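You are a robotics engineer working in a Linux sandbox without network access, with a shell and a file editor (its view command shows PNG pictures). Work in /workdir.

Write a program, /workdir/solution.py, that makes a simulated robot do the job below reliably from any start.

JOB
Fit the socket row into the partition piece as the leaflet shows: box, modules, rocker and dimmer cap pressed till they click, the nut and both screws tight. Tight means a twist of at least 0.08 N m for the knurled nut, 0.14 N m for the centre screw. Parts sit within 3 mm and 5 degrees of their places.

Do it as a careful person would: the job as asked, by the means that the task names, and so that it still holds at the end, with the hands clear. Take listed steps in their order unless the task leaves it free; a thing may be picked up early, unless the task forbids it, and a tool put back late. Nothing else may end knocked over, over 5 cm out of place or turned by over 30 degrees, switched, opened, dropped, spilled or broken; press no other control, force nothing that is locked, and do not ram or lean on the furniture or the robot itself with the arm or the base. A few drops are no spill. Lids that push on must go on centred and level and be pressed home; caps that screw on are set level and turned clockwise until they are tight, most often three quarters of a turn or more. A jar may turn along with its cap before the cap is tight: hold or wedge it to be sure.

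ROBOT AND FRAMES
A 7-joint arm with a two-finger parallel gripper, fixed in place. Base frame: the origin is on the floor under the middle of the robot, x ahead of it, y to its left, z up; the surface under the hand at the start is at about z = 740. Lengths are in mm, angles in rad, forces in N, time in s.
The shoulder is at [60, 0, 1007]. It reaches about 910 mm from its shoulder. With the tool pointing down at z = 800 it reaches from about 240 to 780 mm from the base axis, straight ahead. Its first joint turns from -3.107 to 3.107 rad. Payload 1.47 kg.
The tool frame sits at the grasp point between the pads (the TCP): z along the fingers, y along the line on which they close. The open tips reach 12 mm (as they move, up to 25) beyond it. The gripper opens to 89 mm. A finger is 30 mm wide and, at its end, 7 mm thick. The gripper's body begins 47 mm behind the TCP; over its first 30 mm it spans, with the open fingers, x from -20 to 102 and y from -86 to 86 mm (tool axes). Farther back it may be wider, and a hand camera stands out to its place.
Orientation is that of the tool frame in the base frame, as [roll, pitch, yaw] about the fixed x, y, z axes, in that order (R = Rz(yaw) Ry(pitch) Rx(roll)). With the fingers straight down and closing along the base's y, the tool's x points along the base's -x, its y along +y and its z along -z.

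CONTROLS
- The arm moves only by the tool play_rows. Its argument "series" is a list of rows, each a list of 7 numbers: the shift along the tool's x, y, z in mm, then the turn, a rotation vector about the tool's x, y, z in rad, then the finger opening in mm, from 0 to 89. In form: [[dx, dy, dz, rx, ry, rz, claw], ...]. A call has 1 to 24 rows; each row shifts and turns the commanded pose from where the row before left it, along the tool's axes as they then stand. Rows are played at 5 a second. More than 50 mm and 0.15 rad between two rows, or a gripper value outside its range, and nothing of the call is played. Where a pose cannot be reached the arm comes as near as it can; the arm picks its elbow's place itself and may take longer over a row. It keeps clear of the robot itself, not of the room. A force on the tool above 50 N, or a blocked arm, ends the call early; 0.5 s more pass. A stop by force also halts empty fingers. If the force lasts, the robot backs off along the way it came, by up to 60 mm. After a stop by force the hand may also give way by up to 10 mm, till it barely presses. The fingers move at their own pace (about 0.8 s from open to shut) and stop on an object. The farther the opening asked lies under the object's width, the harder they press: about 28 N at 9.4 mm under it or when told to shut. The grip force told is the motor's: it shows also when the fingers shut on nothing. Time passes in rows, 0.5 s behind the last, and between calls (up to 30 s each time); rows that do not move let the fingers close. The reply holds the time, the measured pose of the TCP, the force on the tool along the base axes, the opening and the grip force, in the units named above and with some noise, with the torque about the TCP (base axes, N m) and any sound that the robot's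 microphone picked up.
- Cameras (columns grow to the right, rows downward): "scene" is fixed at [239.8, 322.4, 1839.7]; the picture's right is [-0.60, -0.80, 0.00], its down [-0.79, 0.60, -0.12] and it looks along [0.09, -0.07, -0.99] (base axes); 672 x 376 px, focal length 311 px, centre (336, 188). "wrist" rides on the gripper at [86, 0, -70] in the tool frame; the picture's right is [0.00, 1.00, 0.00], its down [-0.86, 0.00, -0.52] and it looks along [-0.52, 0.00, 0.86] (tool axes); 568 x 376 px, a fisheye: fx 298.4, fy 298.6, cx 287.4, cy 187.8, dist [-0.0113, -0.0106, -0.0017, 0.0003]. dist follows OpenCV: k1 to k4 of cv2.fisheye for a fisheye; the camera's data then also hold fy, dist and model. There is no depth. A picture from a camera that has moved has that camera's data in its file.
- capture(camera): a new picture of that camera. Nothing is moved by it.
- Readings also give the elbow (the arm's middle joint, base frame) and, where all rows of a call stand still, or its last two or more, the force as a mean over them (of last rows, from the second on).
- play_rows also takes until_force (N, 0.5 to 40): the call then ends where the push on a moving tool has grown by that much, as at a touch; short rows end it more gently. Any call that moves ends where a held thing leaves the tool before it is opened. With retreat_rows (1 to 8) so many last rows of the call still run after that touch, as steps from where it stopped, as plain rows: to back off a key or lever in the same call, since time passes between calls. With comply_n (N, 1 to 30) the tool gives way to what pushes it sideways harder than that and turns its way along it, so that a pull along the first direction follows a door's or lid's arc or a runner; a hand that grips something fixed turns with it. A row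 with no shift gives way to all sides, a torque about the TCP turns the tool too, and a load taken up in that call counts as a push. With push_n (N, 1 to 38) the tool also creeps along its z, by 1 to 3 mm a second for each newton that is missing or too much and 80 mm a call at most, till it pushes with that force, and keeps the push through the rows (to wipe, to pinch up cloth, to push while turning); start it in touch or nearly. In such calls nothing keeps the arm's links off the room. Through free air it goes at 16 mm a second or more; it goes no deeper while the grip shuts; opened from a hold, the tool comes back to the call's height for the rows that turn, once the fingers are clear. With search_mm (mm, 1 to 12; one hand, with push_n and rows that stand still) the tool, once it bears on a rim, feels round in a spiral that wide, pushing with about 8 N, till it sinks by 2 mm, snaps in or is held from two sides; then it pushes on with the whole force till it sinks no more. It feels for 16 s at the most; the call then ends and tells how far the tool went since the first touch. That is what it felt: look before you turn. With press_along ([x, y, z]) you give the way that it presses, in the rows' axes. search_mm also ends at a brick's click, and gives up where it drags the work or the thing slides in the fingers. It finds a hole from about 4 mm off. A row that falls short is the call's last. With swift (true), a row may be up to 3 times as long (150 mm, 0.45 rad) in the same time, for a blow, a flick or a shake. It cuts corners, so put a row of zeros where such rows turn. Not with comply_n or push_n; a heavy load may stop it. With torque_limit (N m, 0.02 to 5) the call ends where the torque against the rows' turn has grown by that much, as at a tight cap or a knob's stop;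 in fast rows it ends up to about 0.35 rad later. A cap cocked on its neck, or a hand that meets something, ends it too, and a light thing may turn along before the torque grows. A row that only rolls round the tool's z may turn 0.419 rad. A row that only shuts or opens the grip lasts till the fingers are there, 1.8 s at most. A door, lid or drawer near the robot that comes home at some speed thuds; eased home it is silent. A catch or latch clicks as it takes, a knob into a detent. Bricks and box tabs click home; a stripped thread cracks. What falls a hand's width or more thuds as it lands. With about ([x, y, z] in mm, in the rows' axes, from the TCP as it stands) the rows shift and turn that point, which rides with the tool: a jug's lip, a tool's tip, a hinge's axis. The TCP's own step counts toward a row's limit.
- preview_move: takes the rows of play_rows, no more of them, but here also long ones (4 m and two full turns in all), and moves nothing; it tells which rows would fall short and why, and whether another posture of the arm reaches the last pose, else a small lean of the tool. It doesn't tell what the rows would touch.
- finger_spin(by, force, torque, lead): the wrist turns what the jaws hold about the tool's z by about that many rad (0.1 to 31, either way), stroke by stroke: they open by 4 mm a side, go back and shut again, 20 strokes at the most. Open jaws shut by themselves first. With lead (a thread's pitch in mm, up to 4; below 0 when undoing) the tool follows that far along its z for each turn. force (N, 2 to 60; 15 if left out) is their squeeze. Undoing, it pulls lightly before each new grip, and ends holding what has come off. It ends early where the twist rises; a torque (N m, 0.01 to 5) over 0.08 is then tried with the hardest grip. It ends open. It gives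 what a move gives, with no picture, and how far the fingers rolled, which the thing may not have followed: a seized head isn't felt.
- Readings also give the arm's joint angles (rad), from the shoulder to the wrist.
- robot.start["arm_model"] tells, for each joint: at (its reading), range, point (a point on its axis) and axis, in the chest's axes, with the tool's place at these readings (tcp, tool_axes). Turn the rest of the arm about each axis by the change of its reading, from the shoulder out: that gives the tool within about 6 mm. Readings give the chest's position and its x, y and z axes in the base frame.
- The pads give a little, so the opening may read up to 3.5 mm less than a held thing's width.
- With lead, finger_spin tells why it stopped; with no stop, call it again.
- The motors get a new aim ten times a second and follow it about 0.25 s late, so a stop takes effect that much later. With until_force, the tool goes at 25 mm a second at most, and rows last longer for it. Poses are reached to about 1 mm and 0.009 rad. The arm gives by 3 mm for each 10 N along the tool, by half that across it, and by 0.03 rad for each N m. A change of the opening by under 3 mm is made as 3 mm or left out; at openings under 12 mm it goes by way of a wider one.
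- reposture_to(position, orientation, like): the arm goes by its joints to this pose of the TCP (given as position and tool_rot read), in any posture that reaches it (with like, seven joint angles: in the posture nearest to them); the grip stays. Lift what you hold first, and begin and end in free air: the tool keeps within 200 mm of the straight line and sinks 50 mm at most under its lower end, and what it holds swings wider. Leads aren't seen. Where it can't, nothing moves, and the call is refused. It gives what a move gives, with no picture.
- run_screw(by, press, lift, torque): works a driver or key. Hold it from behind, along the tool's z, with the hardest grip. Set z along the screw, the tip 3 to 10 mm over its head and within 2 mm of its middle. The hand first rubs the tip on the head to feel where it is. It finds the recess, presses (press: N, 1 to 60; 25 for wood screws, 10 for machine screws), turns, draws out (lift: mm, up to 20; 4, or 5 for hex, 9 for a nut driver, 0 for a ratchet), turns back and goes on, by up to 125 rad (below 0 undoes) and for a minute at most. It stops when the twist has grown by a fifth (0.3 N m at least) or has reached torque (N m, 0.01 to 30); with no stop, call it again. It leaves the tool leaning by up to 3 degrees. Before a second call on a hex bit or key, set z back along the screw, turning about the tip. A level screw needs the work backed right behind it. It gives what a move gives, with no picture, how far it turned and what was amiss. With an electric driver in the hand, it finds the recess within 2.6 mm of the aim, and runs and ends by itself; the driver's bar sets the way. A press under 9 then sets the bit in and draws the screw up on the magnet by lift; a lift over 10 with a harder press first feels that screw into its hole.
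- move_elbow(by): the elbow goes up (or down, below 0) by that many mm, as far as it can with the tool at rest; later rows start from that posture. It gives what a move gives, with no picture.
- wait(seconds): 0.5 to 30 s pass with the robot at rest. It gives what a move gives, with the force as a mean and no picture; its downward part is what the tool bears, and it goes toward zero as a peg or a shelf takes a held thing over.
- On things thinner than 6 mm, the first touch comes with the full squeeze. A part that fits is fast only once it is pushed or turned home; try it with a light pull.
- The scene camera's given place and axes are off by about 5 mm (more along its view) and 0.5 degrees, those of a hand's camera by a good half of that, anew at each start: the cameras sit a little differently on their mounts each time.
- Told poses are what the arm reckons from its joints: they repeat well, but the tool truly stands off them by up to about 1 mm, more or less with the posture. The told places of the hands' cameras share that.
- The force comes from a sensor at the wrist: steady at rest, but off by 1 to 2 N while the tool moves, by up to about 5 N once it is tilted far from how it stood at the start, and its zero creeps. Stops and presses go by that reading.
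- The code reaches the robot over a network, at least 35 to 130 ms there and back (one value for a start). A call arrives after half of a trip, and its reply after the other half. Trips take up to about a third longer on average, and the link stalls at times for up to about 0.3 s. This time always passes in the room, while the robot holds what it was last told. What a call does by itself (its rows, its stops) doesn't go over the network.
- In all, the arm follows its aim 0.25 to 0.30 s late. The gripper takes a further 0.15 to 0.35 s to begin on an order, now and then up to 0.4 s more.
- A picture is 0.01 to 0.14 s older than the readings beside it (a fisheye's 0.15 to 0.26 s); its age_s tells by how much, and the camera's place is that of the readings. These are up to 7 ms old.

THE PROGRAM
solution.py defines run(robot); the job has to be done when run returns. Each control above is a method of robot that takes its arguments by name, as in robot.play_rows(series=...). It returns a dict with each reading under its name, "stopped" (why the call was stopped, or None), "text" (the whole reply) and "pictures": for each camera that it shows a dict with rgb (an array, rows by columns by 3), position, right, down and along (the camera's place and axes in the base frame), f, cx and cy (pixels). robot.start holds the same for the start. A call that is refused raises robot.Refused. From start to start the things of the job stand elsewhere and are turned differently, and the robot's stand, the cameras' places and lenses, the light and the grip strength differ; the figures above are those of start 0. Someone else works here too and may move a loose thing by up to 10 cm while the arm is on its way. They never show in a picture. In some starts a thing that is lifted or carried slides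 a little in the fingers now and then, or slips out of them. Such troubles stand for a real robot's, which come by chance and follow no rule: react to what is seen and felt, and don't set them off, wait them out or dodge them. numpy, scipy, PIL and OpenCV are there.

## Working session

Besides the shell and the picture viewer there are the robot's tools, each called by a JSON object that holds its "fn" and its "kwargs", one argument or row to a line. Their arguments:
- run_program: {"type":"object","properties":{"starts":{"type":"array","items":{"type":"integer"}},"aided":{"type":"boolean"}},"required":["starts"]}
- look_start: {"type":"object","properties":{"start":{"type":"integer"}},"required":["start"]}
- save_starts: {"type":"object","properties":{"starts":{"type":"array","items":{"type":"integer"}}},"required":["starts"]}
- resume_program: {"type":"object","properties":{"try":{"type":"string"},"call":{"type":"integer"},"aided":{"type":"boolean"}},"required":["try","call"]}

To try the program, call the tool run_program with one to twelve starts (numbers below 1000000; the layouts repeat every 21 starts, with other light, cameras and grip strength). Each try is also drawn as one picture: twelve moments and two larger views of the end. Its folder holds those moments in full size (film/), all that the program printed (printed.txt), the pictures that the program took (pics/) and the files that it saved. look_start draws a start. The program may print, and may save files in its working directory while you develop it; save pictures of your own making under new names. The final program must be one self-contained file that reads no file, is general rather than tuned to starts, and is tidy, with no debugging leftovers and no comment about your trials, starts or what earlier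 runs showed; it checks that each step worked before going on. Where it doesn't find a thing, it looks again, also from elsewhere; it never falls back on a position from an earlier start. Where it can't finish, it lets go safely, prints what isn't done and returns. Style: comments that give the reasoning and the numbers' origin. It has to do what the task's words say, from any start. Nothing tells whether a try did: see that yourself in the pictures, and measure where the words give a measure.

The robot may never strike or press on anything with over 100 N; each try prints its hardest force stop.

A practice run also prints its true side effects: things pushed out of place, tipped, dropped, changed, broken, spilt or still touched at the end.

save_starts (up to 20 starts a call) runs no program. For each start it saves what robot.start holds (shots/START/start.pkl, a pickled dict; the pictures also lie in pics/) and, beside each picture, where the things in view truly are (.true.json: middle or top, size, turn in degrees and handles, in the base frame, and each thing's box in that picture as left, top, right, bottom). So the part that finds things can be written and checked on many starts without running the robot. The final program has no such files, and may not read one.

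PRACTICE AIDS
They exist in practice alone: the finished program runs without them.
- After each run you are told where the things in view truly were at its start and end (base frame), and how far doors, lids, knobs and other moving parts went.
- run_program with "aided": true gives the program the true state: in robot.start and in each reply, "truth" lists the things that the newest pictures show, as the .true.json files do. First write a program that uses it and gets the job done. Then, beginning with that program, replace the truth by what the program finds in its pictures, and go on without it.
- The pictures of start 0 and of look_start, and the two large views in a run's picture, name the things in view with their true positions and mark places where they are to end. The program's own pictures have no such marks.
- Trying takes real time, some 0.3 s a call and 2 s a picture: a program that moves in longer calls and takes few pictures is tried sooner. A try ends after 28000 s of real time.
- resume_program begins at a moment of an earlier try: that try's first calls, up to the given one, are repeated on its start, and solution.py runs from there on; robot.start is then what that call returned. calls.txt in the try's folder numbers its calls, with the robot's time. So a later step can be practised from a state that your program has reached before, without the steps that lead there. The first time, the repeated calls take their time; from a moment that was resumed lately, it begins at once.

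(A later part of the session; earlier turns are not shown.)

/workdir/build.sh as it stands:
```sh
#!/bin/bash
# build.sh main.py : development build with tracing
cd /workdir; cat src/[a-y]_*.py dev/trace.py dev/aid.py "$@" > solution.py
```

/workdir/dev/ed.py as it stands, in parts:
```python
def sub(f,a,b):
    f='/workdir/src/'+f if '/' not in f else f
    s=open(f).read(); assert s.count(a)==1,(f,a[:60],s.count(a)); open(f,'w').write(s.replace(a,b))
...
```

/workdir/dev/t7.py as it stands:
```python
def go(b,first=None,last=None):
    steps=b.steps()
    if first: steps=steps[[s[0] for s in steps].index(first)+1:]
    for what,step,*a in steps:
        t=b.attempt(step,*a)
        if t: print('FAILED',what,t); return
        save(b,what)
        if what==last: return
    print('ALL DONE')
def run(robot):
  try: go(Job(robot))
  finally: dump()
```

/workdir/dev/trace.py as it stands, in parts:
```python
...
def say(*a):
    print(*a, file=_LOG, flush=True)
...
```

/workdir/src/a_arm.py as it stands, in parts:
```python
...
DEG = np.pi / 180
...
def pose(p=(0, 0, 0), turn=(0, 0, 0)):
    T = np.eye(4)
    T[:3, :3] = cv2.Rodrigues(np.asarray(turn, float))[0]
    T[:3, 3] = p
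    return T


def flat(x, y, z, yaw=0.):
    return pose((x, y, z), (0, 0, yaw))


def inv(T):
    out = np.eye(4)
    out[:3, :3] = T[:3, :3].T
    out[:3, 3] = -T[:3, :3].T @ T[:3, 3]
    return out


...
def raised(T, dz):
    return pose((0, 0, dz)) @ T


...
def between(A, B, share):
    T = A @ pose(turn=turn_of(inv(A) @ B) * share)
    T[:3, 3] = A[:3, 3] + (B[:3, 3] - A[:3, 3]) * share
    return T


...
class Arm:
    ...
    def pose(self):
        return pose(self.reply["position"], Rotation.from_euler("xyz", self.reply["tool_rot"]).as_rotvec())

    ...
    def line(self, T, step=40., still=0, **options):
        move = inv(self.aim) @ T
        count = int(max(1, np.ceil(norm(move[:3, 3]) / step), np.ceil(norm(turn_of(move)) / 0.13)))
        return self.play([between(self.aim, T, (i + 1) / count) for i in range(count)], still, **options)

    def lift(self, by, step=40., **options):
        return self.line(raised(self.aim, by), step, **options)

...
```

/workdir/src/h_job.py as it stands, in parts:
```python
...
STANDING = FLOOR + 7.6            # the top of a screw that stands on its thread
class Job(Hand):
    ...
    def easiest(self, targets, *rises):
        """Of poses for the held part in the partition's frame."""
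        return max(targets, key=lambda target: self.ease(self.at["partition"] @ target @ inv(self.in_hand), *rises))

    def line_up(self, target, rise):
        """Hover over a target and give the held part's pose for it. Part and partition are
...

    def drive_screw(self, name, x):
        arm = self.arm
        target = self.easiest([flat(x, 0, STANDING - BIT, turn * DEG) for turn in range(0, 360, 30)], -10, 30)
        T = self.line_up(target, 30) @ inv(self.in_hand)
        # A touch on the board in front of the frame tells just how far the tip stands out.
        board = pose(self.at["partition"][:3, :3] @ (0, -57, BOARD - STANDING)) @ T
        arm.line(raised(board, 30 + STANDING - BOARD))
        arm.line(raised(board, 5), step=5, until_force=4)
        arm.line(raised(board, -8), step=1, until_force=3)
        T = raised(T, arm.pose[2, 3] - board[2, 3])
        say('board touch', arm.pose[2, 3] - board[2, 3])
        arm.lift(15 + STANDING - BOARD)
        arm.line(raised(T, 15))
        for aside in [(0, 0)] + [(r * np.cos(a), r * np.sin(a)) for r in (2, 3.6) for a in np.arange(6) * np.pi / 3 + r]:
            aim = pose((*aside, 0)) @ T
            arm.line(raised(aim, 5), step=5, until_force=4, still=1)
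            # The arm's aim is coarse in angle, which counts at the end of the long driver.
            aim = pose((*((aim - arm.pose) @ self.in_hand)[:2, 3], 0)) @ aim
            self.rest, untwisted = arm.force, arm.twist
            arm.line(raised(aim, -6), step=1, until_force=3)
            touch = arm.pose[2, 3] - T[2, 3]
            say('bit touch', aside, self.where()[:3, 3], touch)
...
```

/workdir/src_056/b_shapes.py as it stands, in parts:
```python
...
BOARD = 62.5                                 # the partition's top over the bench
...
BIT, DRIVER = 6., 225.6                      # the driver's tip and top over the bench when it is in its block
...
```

```bash
cd /workdir && cat dev/ed.py && python3 - <<'E'
import sys; sys.path.insert(0,'dev')
from ed import sub
sub('src/h_job.py','''    def drive_screw(self, name, x):
        arm = self.arm
        target = self.easiest([flat(x, 0, STANDING - BIT, turn * DEG) for turn in range(0, 360, 30)], -10, 30)
        T = self.line_up(target, 30) @ inv(self.in_hand)
        # A touch on the board in front of the frame tells just how far the tip stands out.
        board = pose(self.at["partition"][:3, :3] @ (0, -57, BOARD - STANDING)) @ T
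        arm.line(raised(board, 30 + STANDING - BOARD))
        arm.line(raised(board, 5), step=5, until_force=4)
        arm.line(raised(board, -8), step=1, until_force=3)
        T = raised(T, arm.pose[2, 3] - board[2, 3])
        say('board touch', arm.pose[2, 3] - board[2, 3])
        arm.lift(15 + STANDING - BOARD)
        arm.line(raised(T, 15))
''','''    def aim_bit(self, x):
        """The tool's pose that sets the driver's tip on a standing screw. A touch on the board in front
        of the frame tells just how far the tip stands out. The picture gives that to 1 mm, so if the
        two differ by 2 mm, the driver has slid in the fingers in between."""
        arm = self.arm
        target = self.easiest([flat(x, 0, STANDING - BIT, turn * DEG) for turn in range(0, 360, 30)], -10, 30)
        for _ in range(3):
            T = self.line_up(target, 30) @ inv(self.in_hand)
            board = pose(self.at["partition"][:3, :3] @ (0, -57, BOARD - STANDING)) @ T
            arm.line(raised(board, 30 + STANDING - BOARD))
            if not arm.line(raised(board, 5), step=5, until_force=4):
                arm.line(raised(board, -8), step=1, until_force=3)
            longer = arm.pose[2, 3] - board[2, 3]
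            say('board touch', longer)
            arm.lift(15 + STANDING - BOARD)
            if abs(longer) < 2:
                break
        return raised(T, longer)

    def drive_screw(self, name, x):
        arm, T = self.arm, self.aim_bit(x)
        arm.line(raised(T, 15))
''')
E
cat src/c_vision.py src/d_screw.py src/d_survey.py
```

```text
def sub(f,a,b):
    f='/workdir/src/'+f if '/' not in f else f
    s=open(f).read(); assert s.count(a)==1,(f,a[:60],s.count(a)); open(f,'w').write(s.replace(a,b))
def between_(f,a,b,new):
    """replace from the start of a up to (not including) b; b None = end of file"""
    f='/workdir/src/'+f if '/' not in f else f
    s=open(f).read(); assert s.count(a)==1,(f,a,s.count(a)); i=s.index(a); j=s.index(b,i+1) if b else len(s); open(f,'w').write(s[:i]+new+s[j:])


# ---------------------------------------------------------------- pictures

class View:
    """A picture and its camera. mount is the error of the told camera pose, in its own axes."""

    def __init__(self, picture, tool=None, opening=0., on_tool=None):
        self.data, self.tool, self.opening = picture, tool, opening
        self.rgb = cv2.GaussianBlur(picture["rgb"].astype(np.float32), (0, 0), 0.6)
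        axes = np.array([picture["right"], picture["down"], picture["along"]]).T
        self.told = self.camera = pose(picture["position"], Rotation.from_matrix(axes).as_rotvec())
        if on_tool is not None:
            self.told = self.camera = tool @ on_tool
        self.fingers = [] if tool is None else tool @ fingers(opening)
        self.explain(())

    def mounted(self, mount):
        self.camera = self.told @ mount
        return self

    @property
    def eye(self):
        return self.camera[:3, 3]

    def project(self, points):
        data = self.data
        x, y, z = np.moveaxis((points - self.eye) @ self.camera[:3, :3], -1, 0)
        if "dist" in data:
            radius = np.hypot(x, y) + 1e-9
            angle = np.arctan2(radius, z)
            scale = angle * np.polyval([*data["dist"][::-1], 1], angle ** 2) / radius
        else:
            scale = 1 / np.maximum(z, 1e-3)
        return np.stack([data["f"] * scale * x + data["cx"], data.get("fy", data["f"]) * scale * y + data["cy"]], -1)

    def ground(self, pixels, height):
        """The points at that height which these pixels show."""
        data = self.data
        xy = (np.asarray(pixels, float) - (data["cx"], data["cy"])) / (data["f"], data.get("fy", data["f"]))
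        radius = np.linalg.norm(xy, axis=-1, keepdims=True) + 1e-9
        angle = radius if "dist" in data else np.arctan(radius)
        for _ in range(5 * ("dist" in data)):
            angle = radius / np.polyval([*data["dist"][::-1], 1], angle ** 2)
        ray = np.concatenate([xy / radius * np.sin(angle), np.cos(angle)], -1) @ self.camera[:3, :3].T
        return self.eye + ray * (height - self.eye[2]) / np.minimum(ray[..., 2:], -1e-3)

    def inside(self, pixels):
        """Within the picture, and within the fisheye's round field, which ends at 315 px."""
        height, width = self.rgb.shape[:2]
        u, v = pixels[..., 0], pixels[..., 1]
        good = (u > 4) & (u < width - 5) & (v > 4) & (v < height - 5)
        if "dist" in self.data:
            good &= (np.hypot(u - self.data["cx"], v - self.data["cy"]) < 305) & (v < height - 16)
        return good

    def sample(self, pixels, image=None):
        pixels = pixels.astype(np.float32)
        return cv2.remap(self.rgb if image is None else image, pixels[..., 0], pixels[..., 1], cv2.INTER_CUBIC).clip(0)

    def clear(self, solids):
        """A mask of the pixels that show neither the fingers nor these solids."""
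        mask = self.inside(np.moveaxis(np.indices(self.rgb.shape[:2])[::-1], 0, -1)).astype(np.float32)
        for solid in (*self.fingers, *solids):
            # A fisheye bends long edges, so long solids are drawn piece by piece.
            counts = np.ceil(np.linalg.norm(solid[:3, :3], axis=0) / 25).astype(int)
            lattice = np.stack(np.meshgrid(*(np.linspace(-1, 1, n + 1) for n in counts), indexing="ij"), -1)
            pixels = np.clip(self.project(apply(solid, lattice)), -2000, 2000).astype(np.int32)
            for i, j, k in np.ndindex(*counts):
                cv2.fillConvexPoly(mask, cv2.convexHull(pixels[i:i + 2, j:j + 2, k:k + 2].reshape(-1, 2)), 0)
        return cv2.erode(mask, np.ones((3, 3)))

    def explain(self, things):
        """Mark the edges of known things, given as shape and pose: new is low there, else 1."""
        self.new = np.ones(self.rgb.shape[:2], np.float32)
        solids = [T @ shape.solids for shape, T in things]
        for shape, T in things:
            edges = apply_edges(T, shape.tumbled.edges)
            edges = edges[~hidden(self.eye, edges[:, :3], np.concatenate(solids), -0.4)]
            ends = self.project(edges[:, None, :3] + edges[:, None, 3:6] * [[-3], [3]])
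            cv2.polylines(self.new, np.round(ends.clip(-2000, 2000)).astype(np.int32), False, 0.25, 3)

    def meter(self, partition):
        """Take the bench's colour, which is most of what lies round the partition."""
        points = apply(partition, np.mgrid[-380:400:10, -200:200:10, 0:1].reshape(3, -1).T)
        colours = self.sample(self.project(points)[None])[0, self.sees(points, partition @ SHAPES["partition"].solids)]
        self.wood = np.median(colours, 0) if len(colours) else np.ones(3)
        for _ in range(3 * (len(colours) > 20)):
            off = np.linalg.norm(tone(colours, self.wood) * (1, 1, 0.3), axis=1)
            self.wood = np.median(colours[off <= np.median(off)], 0)
        return self

    def sees(self, points, blockers=()):
        return (self.inside(self.project(points)) & ~hidden(self.eye, points, self.fingers, 1.5)
                & ~hidden(self.eye, points, blockers, 0.5))

    def edges(self, shape, T, reach, blockers):
        """Look for the shape's edges within reach pixels of where pose T puts them. Gives the
        samples that should show, and the edge's pixel, normal and step in grey levels at each."""
        points = apply(T, shape.edges[:, :3])
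        pixels = self.project(points)
        along = self.project(points + shape.edges[:, 3:6] @ T[:3, :3].T) - pixels
        along /= np.linalg.norm(along, axis=1)[:, None] + 1e-9
        normal = along[:, ::-1] * [-1, 1]
        shown = self.sees(points, blockers) & shape.showing(T, self.eye)
        # A side face seen almost edge-on puts a second edge right next to the one sought.
        drop = shape.edges[:, 6]
        side = ((self.project(points - np.abs(drop[:, None]) * T[:3, 2]) - pixels) * normal).sum(1)
        shown &= np.where(drop < 0, side < -2, (side < 0.4) | (side > 3.5))
        if not shown.any():
            return shown, pixels[shown], normal[shown], np.zeros(0)
        pixels, along, normal = pixels[shown], along[shown], normal[shown]
        offsets = np.arange(-reach - 0.75, reach + 0.76, 0.25)
        line = pixels[:, None] + offsets[:, None] * normal[:, None]
        profile = sum(self.sample(line + k * along[:, None]) for k in (-1, 0, 1)) / 3
        slope = np.linalg.norm(profile[:, 4:] - profile[:, :-4], axis=2)
        before, here, after, offsets = slope[:, :-2], slope[:, 1:-1], slope[:, 2:], offsets[3:-3]
        # Of the peaks the nearest fairly strong one is taken, so strength counts by its root.
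        merit = ((here >= before) & (here > after)) * np.sqrt(here) * np.exp(-0.5 * (offsets / reach) ** 2)
        best = np.arange(len(pixels)), merit.argmax(1)
        a, b, c = before[best], here[best], after[best]
        offset = offsets[best[1]] + 0.125 * np.clip((a - c) / np.minimum(a - 2 * b + c, -1e-6), -1, 1)
        return shown, pixels + offset[:, None] * normal, normal, (merit[best] > 0) * b


def settle(residuals, x, spread, pixel):
    """Robust least squares: residuals in pixels, x drawn toward 0 as far as spread says."""
    for _ in range(4):
        r = residuals(x)
        J = np.stack([(residuals(x + step) - r) / 1e-3 for step in np.diag(spread * 1e-3)], 1)
        # Neighbouring samples share their errors, so four of them count as one.
        weight = 0.25 / (pixel ** 2 + r ** 2)
        x = x - spread * np.linalg.solve(J.T @ (J * weight[:, None]) + np.eye(len(x)), J.T @ (weight * r) + x / spread)
    return x


# How far a pose may be from its guess: x, y, z in mm and turns about them in rad.
LYING = np.array([15, 15, 0.7, 0.002, 0.002, 0.3])
SEATED = np.array([1, 1, 1, 0.01, 0.01, 0.02])
TUMBLED = np.array([5, 5, 8, 0.2, 0.2, 0.15])
# Between the pads, in the tool's frame: as it was gripped, after it has sagged, and after it has slid any way.
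GRIPPED = np.array([1.5, 1.5, 0.4, 0.003, 0.005, 0.008])
SAGGED = np.array([0.3, 0.2, 2, 0.003, 0.02, 0.004])
SLID = np.array([2, 1, 3, 0.005, 0.05, 0.008])
MOUNT = np.array([2.5, 2.5, 5, 0.005, 0.005, 0.005])


class Fit:
    """The pose that lays a shape's edges on those of the pictures. With mount (the guess and
    its spread) the camera's mount is fitted along with it. share is the part of the edges that
    should show and were found within a pixel; strength counts faint ones less, since grain gives them too."""

    def __init__(self, shape, guess, views, spread=LYING, reach=6., blockers=(), mount=None, about=None):
        shape = shape if upright(guess) else shape.tumbled
        about = pose(apply(guess, (0, 0, shape.height))) if about is None else about

        def place(x):
            if mount:
                self.mount = mount[0] @ pose(x[6:9], x[9:])
                for view in views:
                    view.mounted(self.mount)
            return about @ pose(x[:3], x[3:6]) @ inv(about) @ guess

        def residuals(x):
            points = apply(place(x), shape.edges[:, :3])
            return np.concatenate([((view.project(points[shown]) - pixels) * normal).sum(1)[step > 4]
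                                   for view, (shown, pixels, normal, step) in zip(views, seen)])

        spread = np.r_[spread, mount[1] if mount else []]
        if shape.round and upright(guess) and spread[5] > 0.1:
            spread[5] = 1e-4        # a round part shows no turn
        x = np.zeros(len(spread))
        for reach in (reach, max(2., reach * 0.7), max(2., reach * 0.45), 2., 1.5):
            seen = [view.edges(shape, place(x), reach, blockers) for view in views]
            x = settle(residuals, x, spread, reach / 5)
        r = np.abs(residuals(x))
        self.pose, self.count = place(x), sum(shown.sum() for shown, *_ in seen)
        self.share = (r < shape.slack).sum() / max(self.count, 1)
        worth = np.concatenate([(step / (step + 10) * view.new[tuple(pixels.round().astype(int).clip(0, np.array(view.new.shape[::-1]) - 1).T[::-1])])[step > 4]
                                for view, (_, pixels, _, step) in zip(views, seen)])
        self.strength = (worth / (1 + (r / shape.slack) ** 4)).sum() / max(self.count, 1)
        trace_fit(self, shape, views, seen)

    def good(self, share=0.6):
        return self.count >= 20 and self.share >= share


def brassness(rgb):
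    """Brass gives back far less blue than the wood does, in light and shade alike."""
    return np.log((rgb[..., 0] + rgb[..., 1] + 12) / (2 * rgb[..., 2] + 12))


class ScrewFit:
    """A screw is too small and shiny for edges, so its outline is laid over its colour."""

    PARTS = [apply(SCREW_TIP, np.vstack([circle(width, z)[:, :3] for width, z in rings]))
             for rings in (((3.2, 0), (4.5, 0.8), (4.5, SHANK)), ((HEAD, SHANK), (HEAD, 14), (6.3, SCREW)))]

    def __init__(self, guess, view):
        self.view, self.pose, self.share = view, guess, 0.
        middle = apply(guess, (-4, 0, 3))
        if not view.sees(middle[None])[0]:
            return
        self.scale = view.data["f"] / norm(middle - view.eye)
        self.half = int(14 * self.scale) + 3
        self.centre = np.round(view.project(middle))
        window = brassness(cv2.getRectSubPix(view.rgb, (2 * self.half + 1,) * 2, tuple(self.centre)))
        window = np.maximum(window - np.median(window), 0)
        self.contrast = np.sort(window.ravel())[-int(35 * self.scale ** 2):].mean()
        self.seen = np.clip(window / (0.6 * self.contrast + 1e-3), 0, 1)
        # The search starts on the colour's centre of mass, in every heading.
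        weight = self.seen ** 3 + 1e-9
        pixel = np.array([(weight * index).sum() for index in np.indices(weight.shape)[::-1]]) / weight.sum()
        middle = view.ground(self.centre + pixel - self.half, middle[2])

        def place(x):
            return flat(middle[0] + x[0], middle[1] + x[1], guess[2, 3], x[2] / 8) @ pose((3, 0, 0))

        def mismatch(x):
            return -self.overlap(place(x))

        starts = [np.array([0, 0, 8 * yaw * DEG]) for yaw in range(0, 360, 15)]
        start = min(starts, key=mismatch)
        found = [minimize(mismatch, x, method="Nelder-Mead",
                          options=dict(initial_simplex=np.vstack([x, x + np.eye(3)]), xatol=0.03, fatol=1e-3))
                 for x in (start, start + (0, 0, 8 * np.pi))]
        best = min(found, key=lambda result: result.fun)
        self.pose, self.share = place(best.x), -best.fun
        say('   screw fit', self.pose[:3, 3], yaw_of(self.pose) / DEG, [round(-r.fun, 3) for r in found], self.contrast)

    def overlap(self, T):
        size = 2 * self.half + 1
        canvas = np.zeros((4 * size, 4 * size), np.uint8)
        for part in self.PARTS:
            corners = (self.view.project(apply(T, part)) - self.centre + self.half + 0.375) * 64
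            cv2.fillConvexPoly(canvas, cv2.convexHull(corners.astype(np.int32)), 255, shift=4)
        drawn = cv2.GaussianBlur(cv2.resize(canvas, (size, size), interpolation=cv2.INTER_AREA) / 255, (0, 0), 0.8)
        return 2 * (drawn * self.seen).sum() / ((drawn ** 2).sum() + (self.seen ** 2).sum() + 1e-6)

    def good(self):
        return self.share > 0.75 and self.contrast > 0.2


# ---------------------------------------------------------------- finding things

def tone(rgb, wood):
    """A colour against the bench's: log of red / green, of blue / green, and of green. That
    takes out the camera's colour cast and exposure."""
    red, green, blue = np.moveaxis(np.log((rgb + 10) / (wood + 10)), -1, 0)
    return np.stack([red - green, blue - green, green], -1)


class Survey:
    """Pictures from above, laid over each other on a grid round a level pose. An edge falls on
    the same cell in all of them only when the grid is set at its height."""

    def __init__(self, views, frame, half, cell=1.5):
        self.views, self.frame, self.cell = views, frame, cell
        x, y = (np.arange(-size, size, cell) for size in half)
        self.corner, self.grid = np.array([x[0], y[0]]), np.stack([*np.meshgrid(x, y), np.zeros((len(y), len(x)))], -1)
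        self.cover(())

    def cover(self, solids, outlines=()):
        """Leave out of the pictures what is known already: solids whole, and of things that may
        bear the one sought, which are given as shape and pose, the edges."""
        self.clear, self.spectra = [view.clear(solids) for view in self.views], {}
        for view in self.views:
            view.explain(outlines)

    def place(self, row, column, yaw=0.):
        return self.frame @ flat(*(self.corner + self.cell * np.array([column, row])), 0, yaw)

    def layers(self, height):
        """Each picture's pixels on the grid, with a weight that falls off with distance and slant."""
        points = apply(self.frame, self.grid + height * UP)
        for view, clear in zip(self.views, self.clear):
            pixels = view.project(points)
            steep = (view.eye[2] - points[..., 2]) / np.linalg.norm(points - view.eye, axis=-1)
            yield view, pixels, (view.sample(pixels, clear) > 0.9) * np.maximum(steep - 0.5, 0) ** 2

    def spectrum(self, height):
        """Edges as complex numbers with twice their angle, so that dark-light and light-dark
        count alike. They saturate from a step of 5 grey levels a cell, above the wood's grain."""
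        if height not in self.spectra:
            total, weights = 0, 0.01
            for view, pixels, weight in self.layers(height):
                image = view.sample(pixels)
                slope = cv2.Sobel(image, -1, 1, 0, scale=1 / 8) + 1j * cv2.Sobel(image, -1, 0, 1, scale=1 / 8)
                edge = (slope ** 2).mean(2)
                total, weights = total + weight * view.sample(pixels, view.new) * edge / (np.abs(edge) + 25), weights + weight
            self.spectra[height] = fft2((total / weights).astype(np.complex64))
        return self.spectra[height]

    def matches(self, shape, rest=np.eye(4), count=8, rises=(0,)):
        """The poses where the most of a shape's edges are met, as it rests so on the grid or is
        raised from there. Each height costs a layer, so several rises get coarser layers."""
        edges = apply_edges(rest, shape.edges)
        edges = edges[shape.showing(rest, 5e3 * UP) & (np.abs(edges[:, 5]) < 0.8)]
        step = 3 if len(rises) == 1 else 10
        heights = np.round(edges[:, 2] / step) * step
        levels, counts = np.unique(heights, return_counts=True)
        levels = levels[np.argsort(-counts, kind="stable")[:6]]
        spectra = np.array([[self.spectrum(level + rise) for level in levels] for rise in rises])
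        size, (layer, sample) = self.grid.shape[:2], np.nonzero(levels[:, None] == heights)
        best, best_yaw = np.full((len(rises), *size), -1.), np.zeros((len(rises), *size))
        first, last = shape.turn if rest[2, 2] > 0.999 else (0, 359)
        for yaw in np.arange(first * DEG, last * DEG + 1e-3, 2 * self.cell / np.linalg.norm(edges[sample, :2], axis=1).max()):
            turned = apply_edges(flat(0, 0, 0, yaw), edges[sample])
            columns, rows = np.round(turned[:, :2] / self.cell).astype(int).T
            pattern = np.zeros(spectra.shape[1:], np.complex64)
            np.add.at(pattern, (layer, rows % size[0], columns % size[1]), -np.exp(2j * np.arctan2(turned[:, 4], turned[:, 3])))
            score = ifft2((spectra * fft2(pattern).conj()).sum(1)).real / len(sample)
            best, best_yaw = np.maximum(best, score), np.where(score > best, yaw, best_yaw)
        for _ in range(count):
            index, row, column = peak = np.unravel_index(best.argmax(), best.shape)
            yield best[peak], raised(self.place(row, column, best_yaw[peak]) @ rest, rises[index])
            near = int(max(12, shape.width / 3 * (len(rises) > 1)) / self.cell)
            best[:, max(0, row - near):row + near + 1, max(0, column - near):column + near + 1] = -1

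    def tone_at(self, points):
        """The colour at some points; the median over the pictures sets glare aside."""
        tones = []
        for view, clear in zip(self.views, self.clear):
            pixels = view.project(points)[None]
            shown = view.sample(pixels, clear)[0] > 0.9
            if shown.mean() > 0.6 and norm((points.mean(0) - view.eye)[:2]) < 1.1 * (view.eye[2] - points[0, 2]):
                tones.append(np.median(tone(view.sample(pixels)[0, shown], view.wood), 0))
        return np.median(tones, 0) if tones else np.full(3, 9.)

    def off_colour(self, shape, T):
        """Glare and shade change the brightness most, and strong colours more than pale ones."""
        return norm((self.tone_at(apply(T, shape.face)) - shape.tone) * (1, 1, 0.25)) / (0.3 + norm(shape.tone[:2]))

    def nearest(self, T):
        return sorted(self.views, key=lambda view: norm((view.eye - T[:3, 3]) * (1, 1, 0.5)))[:4]

    def find(self, name, blockers=(), least=0.1):
        """Where a thing stands on the bench, or None. Edges propose places and the colour picks among them."""
        shape = SHAPES[name]
        merit, T = max(((score - self.off_colour(shape, T), T) for score, T in self.matches(shape)), key=lambda pair: pair[0])
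        fit = Fit(shape, T, self.nearest(T), LYING, 4 * shape.slack + 1, blockers)
        say('find', name, 'merit %.2f' % merit, 'share %.2f' % fit.share, fit.count)
        return squared(shape, fit, self.nearest(T), blockers) if merit > least and fit.good(0.45) else None

    def tumbled_matches(self, shape, step):
        """Scores and poses for rolls so many degrees apart and at all heights, the likeliest
        first. A long part cannot rise much at one end; a square one's other leans repeat these."""
        pitches = (0,) if shape.round else (0, -22, 22) if shape.length == shape.width else range(-18, 19, 6)
        found = []
        for roll, pitch in product(np.arange(0, 181, step), pitches):
            rest = pose(turn=(0, pitch * DEG, 0)) @ pose(turn=(roll * DEG, 0, 0))
            rest = raised(rest, -lowest(rest @ shape.solids))
            found += [(score - 0.5 * self.off_colour(shape, T), T) for score, T in self.matches(shape, rest, 10, range(0, 90, 10))]
        return sorted(found, key=lambda pair: -pair[0])

    def brass_spots(self, height=3):
        """Places of brassy spots as small as a screw, the plainest first."""
        total, weights = 0, 1e-4
        for view, pixels, weight in self.layers(height):
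            total, weights = total + weight * (brassness(view.sample(pixels)) - brassness(view.wood)), weights + weight
        spot = cv2.GaussianBlur((total / weights).astype(np.float32), (0, 0), 2 / self.cell)
        spot -= cv2.morphologyEx(spot, cv2.MORPH_OPEN, np.ones((int(16 / self.cell),) * 2))
        while spot.max() > 0.15:
            row, column = np.unravel_index(spot.argmax(), spot.shape)
            say('brass spot', spot.max(), self.corner + self.cell * np.array([column, row]))
            yield self.place(row, column)
            cv2.circle(spot, (int(column), int(row)), int(12 / self.cell), 0, -1)


class Search:
    """Looks for a part that may have landed on any side and on anything. known holds the shape
    and pose of what may bear it; of those, the fixed solids cannot have given way."""

    def __init__(self, shape, level, known, fixed):
        self.shape, self.level, self.known = shape.tumbled, level, known
        self.solids = np.concatenate([T @ other.solids for other, T in known])
        # Thin pins may stick through a part's hole.
        self.fixed = fixed[np.median(np.linalg.norm(fixed[:, :3, :3], axis=1), axis=1) > 5.5]

    def survey(self, views, frame, half, cell):
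        """The leaflet's drawings are left out, since they show the parts too."""
        survey = Survey(views, frame, half, cell)
        survey.cover([solid for other, T in self.known if other is SHAPES["leaflet"] for solid in T @ other.solids], self.known)
        return survey

    def matches(self, survey, step):
        return (T for _, T in survey.tumbled_matches(self.shape, step) if clearance(T @ self.shape.solids, self.fixed) > -12)

    def places(self, views, frame, half):
        """The poses of the best matches, one for each place. From afar the place is surer than the lean."""
        found = []
        for T in self.matches(self.survey(views, frame, half, np.clip(self.shape.length / 25, 1.5, 3.5)), 30):
            if all(norm((self.shape.middle(T) - self.shape.middle(other))[:2]) > 30 for other in found):
                found.append(T)
                yield T

    def best(self, views, place):
        """The best fit near a place."""
        length = self.shape.length
        frame = flat(*self.shape.middle(place)[:2], self.level)
        survey = self.survey(views, frame, (min(0.9 * length, 0.5 * length + 45) + 20,) * 2, np.clip(length / 35, 0.8, 3.5))
        guesses = [place, *islice(self.matches(survey, 15), 20)]
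        fits = sorted((self.judged(survey, T, 7.) for T in guesses), key=lambda fit: -fit.merit)
        return max((self.polished(survey, fit.pose) for fit in fits[:3]), key=lambda fit: fit.merit)

    def judged(self, survey, guess, reach):
        fit = Fit(self.shape, guess, survey.nearest(guess), TUMBLED, reach, self.fixed)
        own = fit.pose @ self.shape.solids
        floats = min(clearance(own, self.solids), lowest(own) - self.level)
        sunk = -min(clearance(own, self.fixed), lowest(own) - self.level)
        # Grain and stray edges give a strength of 0.2 anywhere; more samples above that tell more.
        evidence = (fit.strength - 0.2) * np.sqrt(fit.count / (2 * self.shape.samples))
        fit.merit = evidence - 0.2 * survey.off_colour(self.shape, fit.pose) - 0.02 * max(floats - 1, sunk - 1, 0)
        return fit

    def polished(self, survey, guess):
        """Close parallel edges catch a fit, so it is shaken: tipped, raised and turned over."""
        fit, height = self.judged(survey, guess, 5.), self.shape.height
        shakes = [pose(turn=sign * 0.12 * axis) for sign in (-1, 1) for axis in np.eye(3)[:2]] + [pose(5 * UP), pose(-5 * UP)]
        for _ in range(3):
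            before, middle = fit.merit, pose(self.shape.middle(fit.pose))
            guesses = [middle @ shake @ inv(middle) @ fit.pose for shake in shakes]
            guesses += [fit.pose @ pose((0, 0, height), (np.pi, 0, 0)), fit.pose @ flat(0, 0, 0, np.pi / 2)]
            fit = max([fit] + [self.judged(survey, guess, 4.) for guess in guesses], key=lambda fit: fit.merit)
            if fit.merit < before + 0.01:
                break
        return fit


def squared(shape, fit, views, blockers):
    """Of a module's or cover's fit and that of it turned by a quarter, the pose of the better."""
    if shape.length == shape.width > 50 and shape.turn[1] == 180 and upright(fit.pose):
        other = Fit(shape, fit.pose @ flat(0, 0, 0, np.pi / 2), views, LYING / 100, 2., blockers)
        say('   squared', fit.strength, other.strength)
        fit = other if other.strength > fit.strength + 0.003 else fit
    return fit.pose
```

```bash
cd /workdir && ./build.sh dev/t7.py && python3 -c "import ast;ast.parse(open('solution.py').read())" && cp -r src src_060
```

```text
(no output)
```

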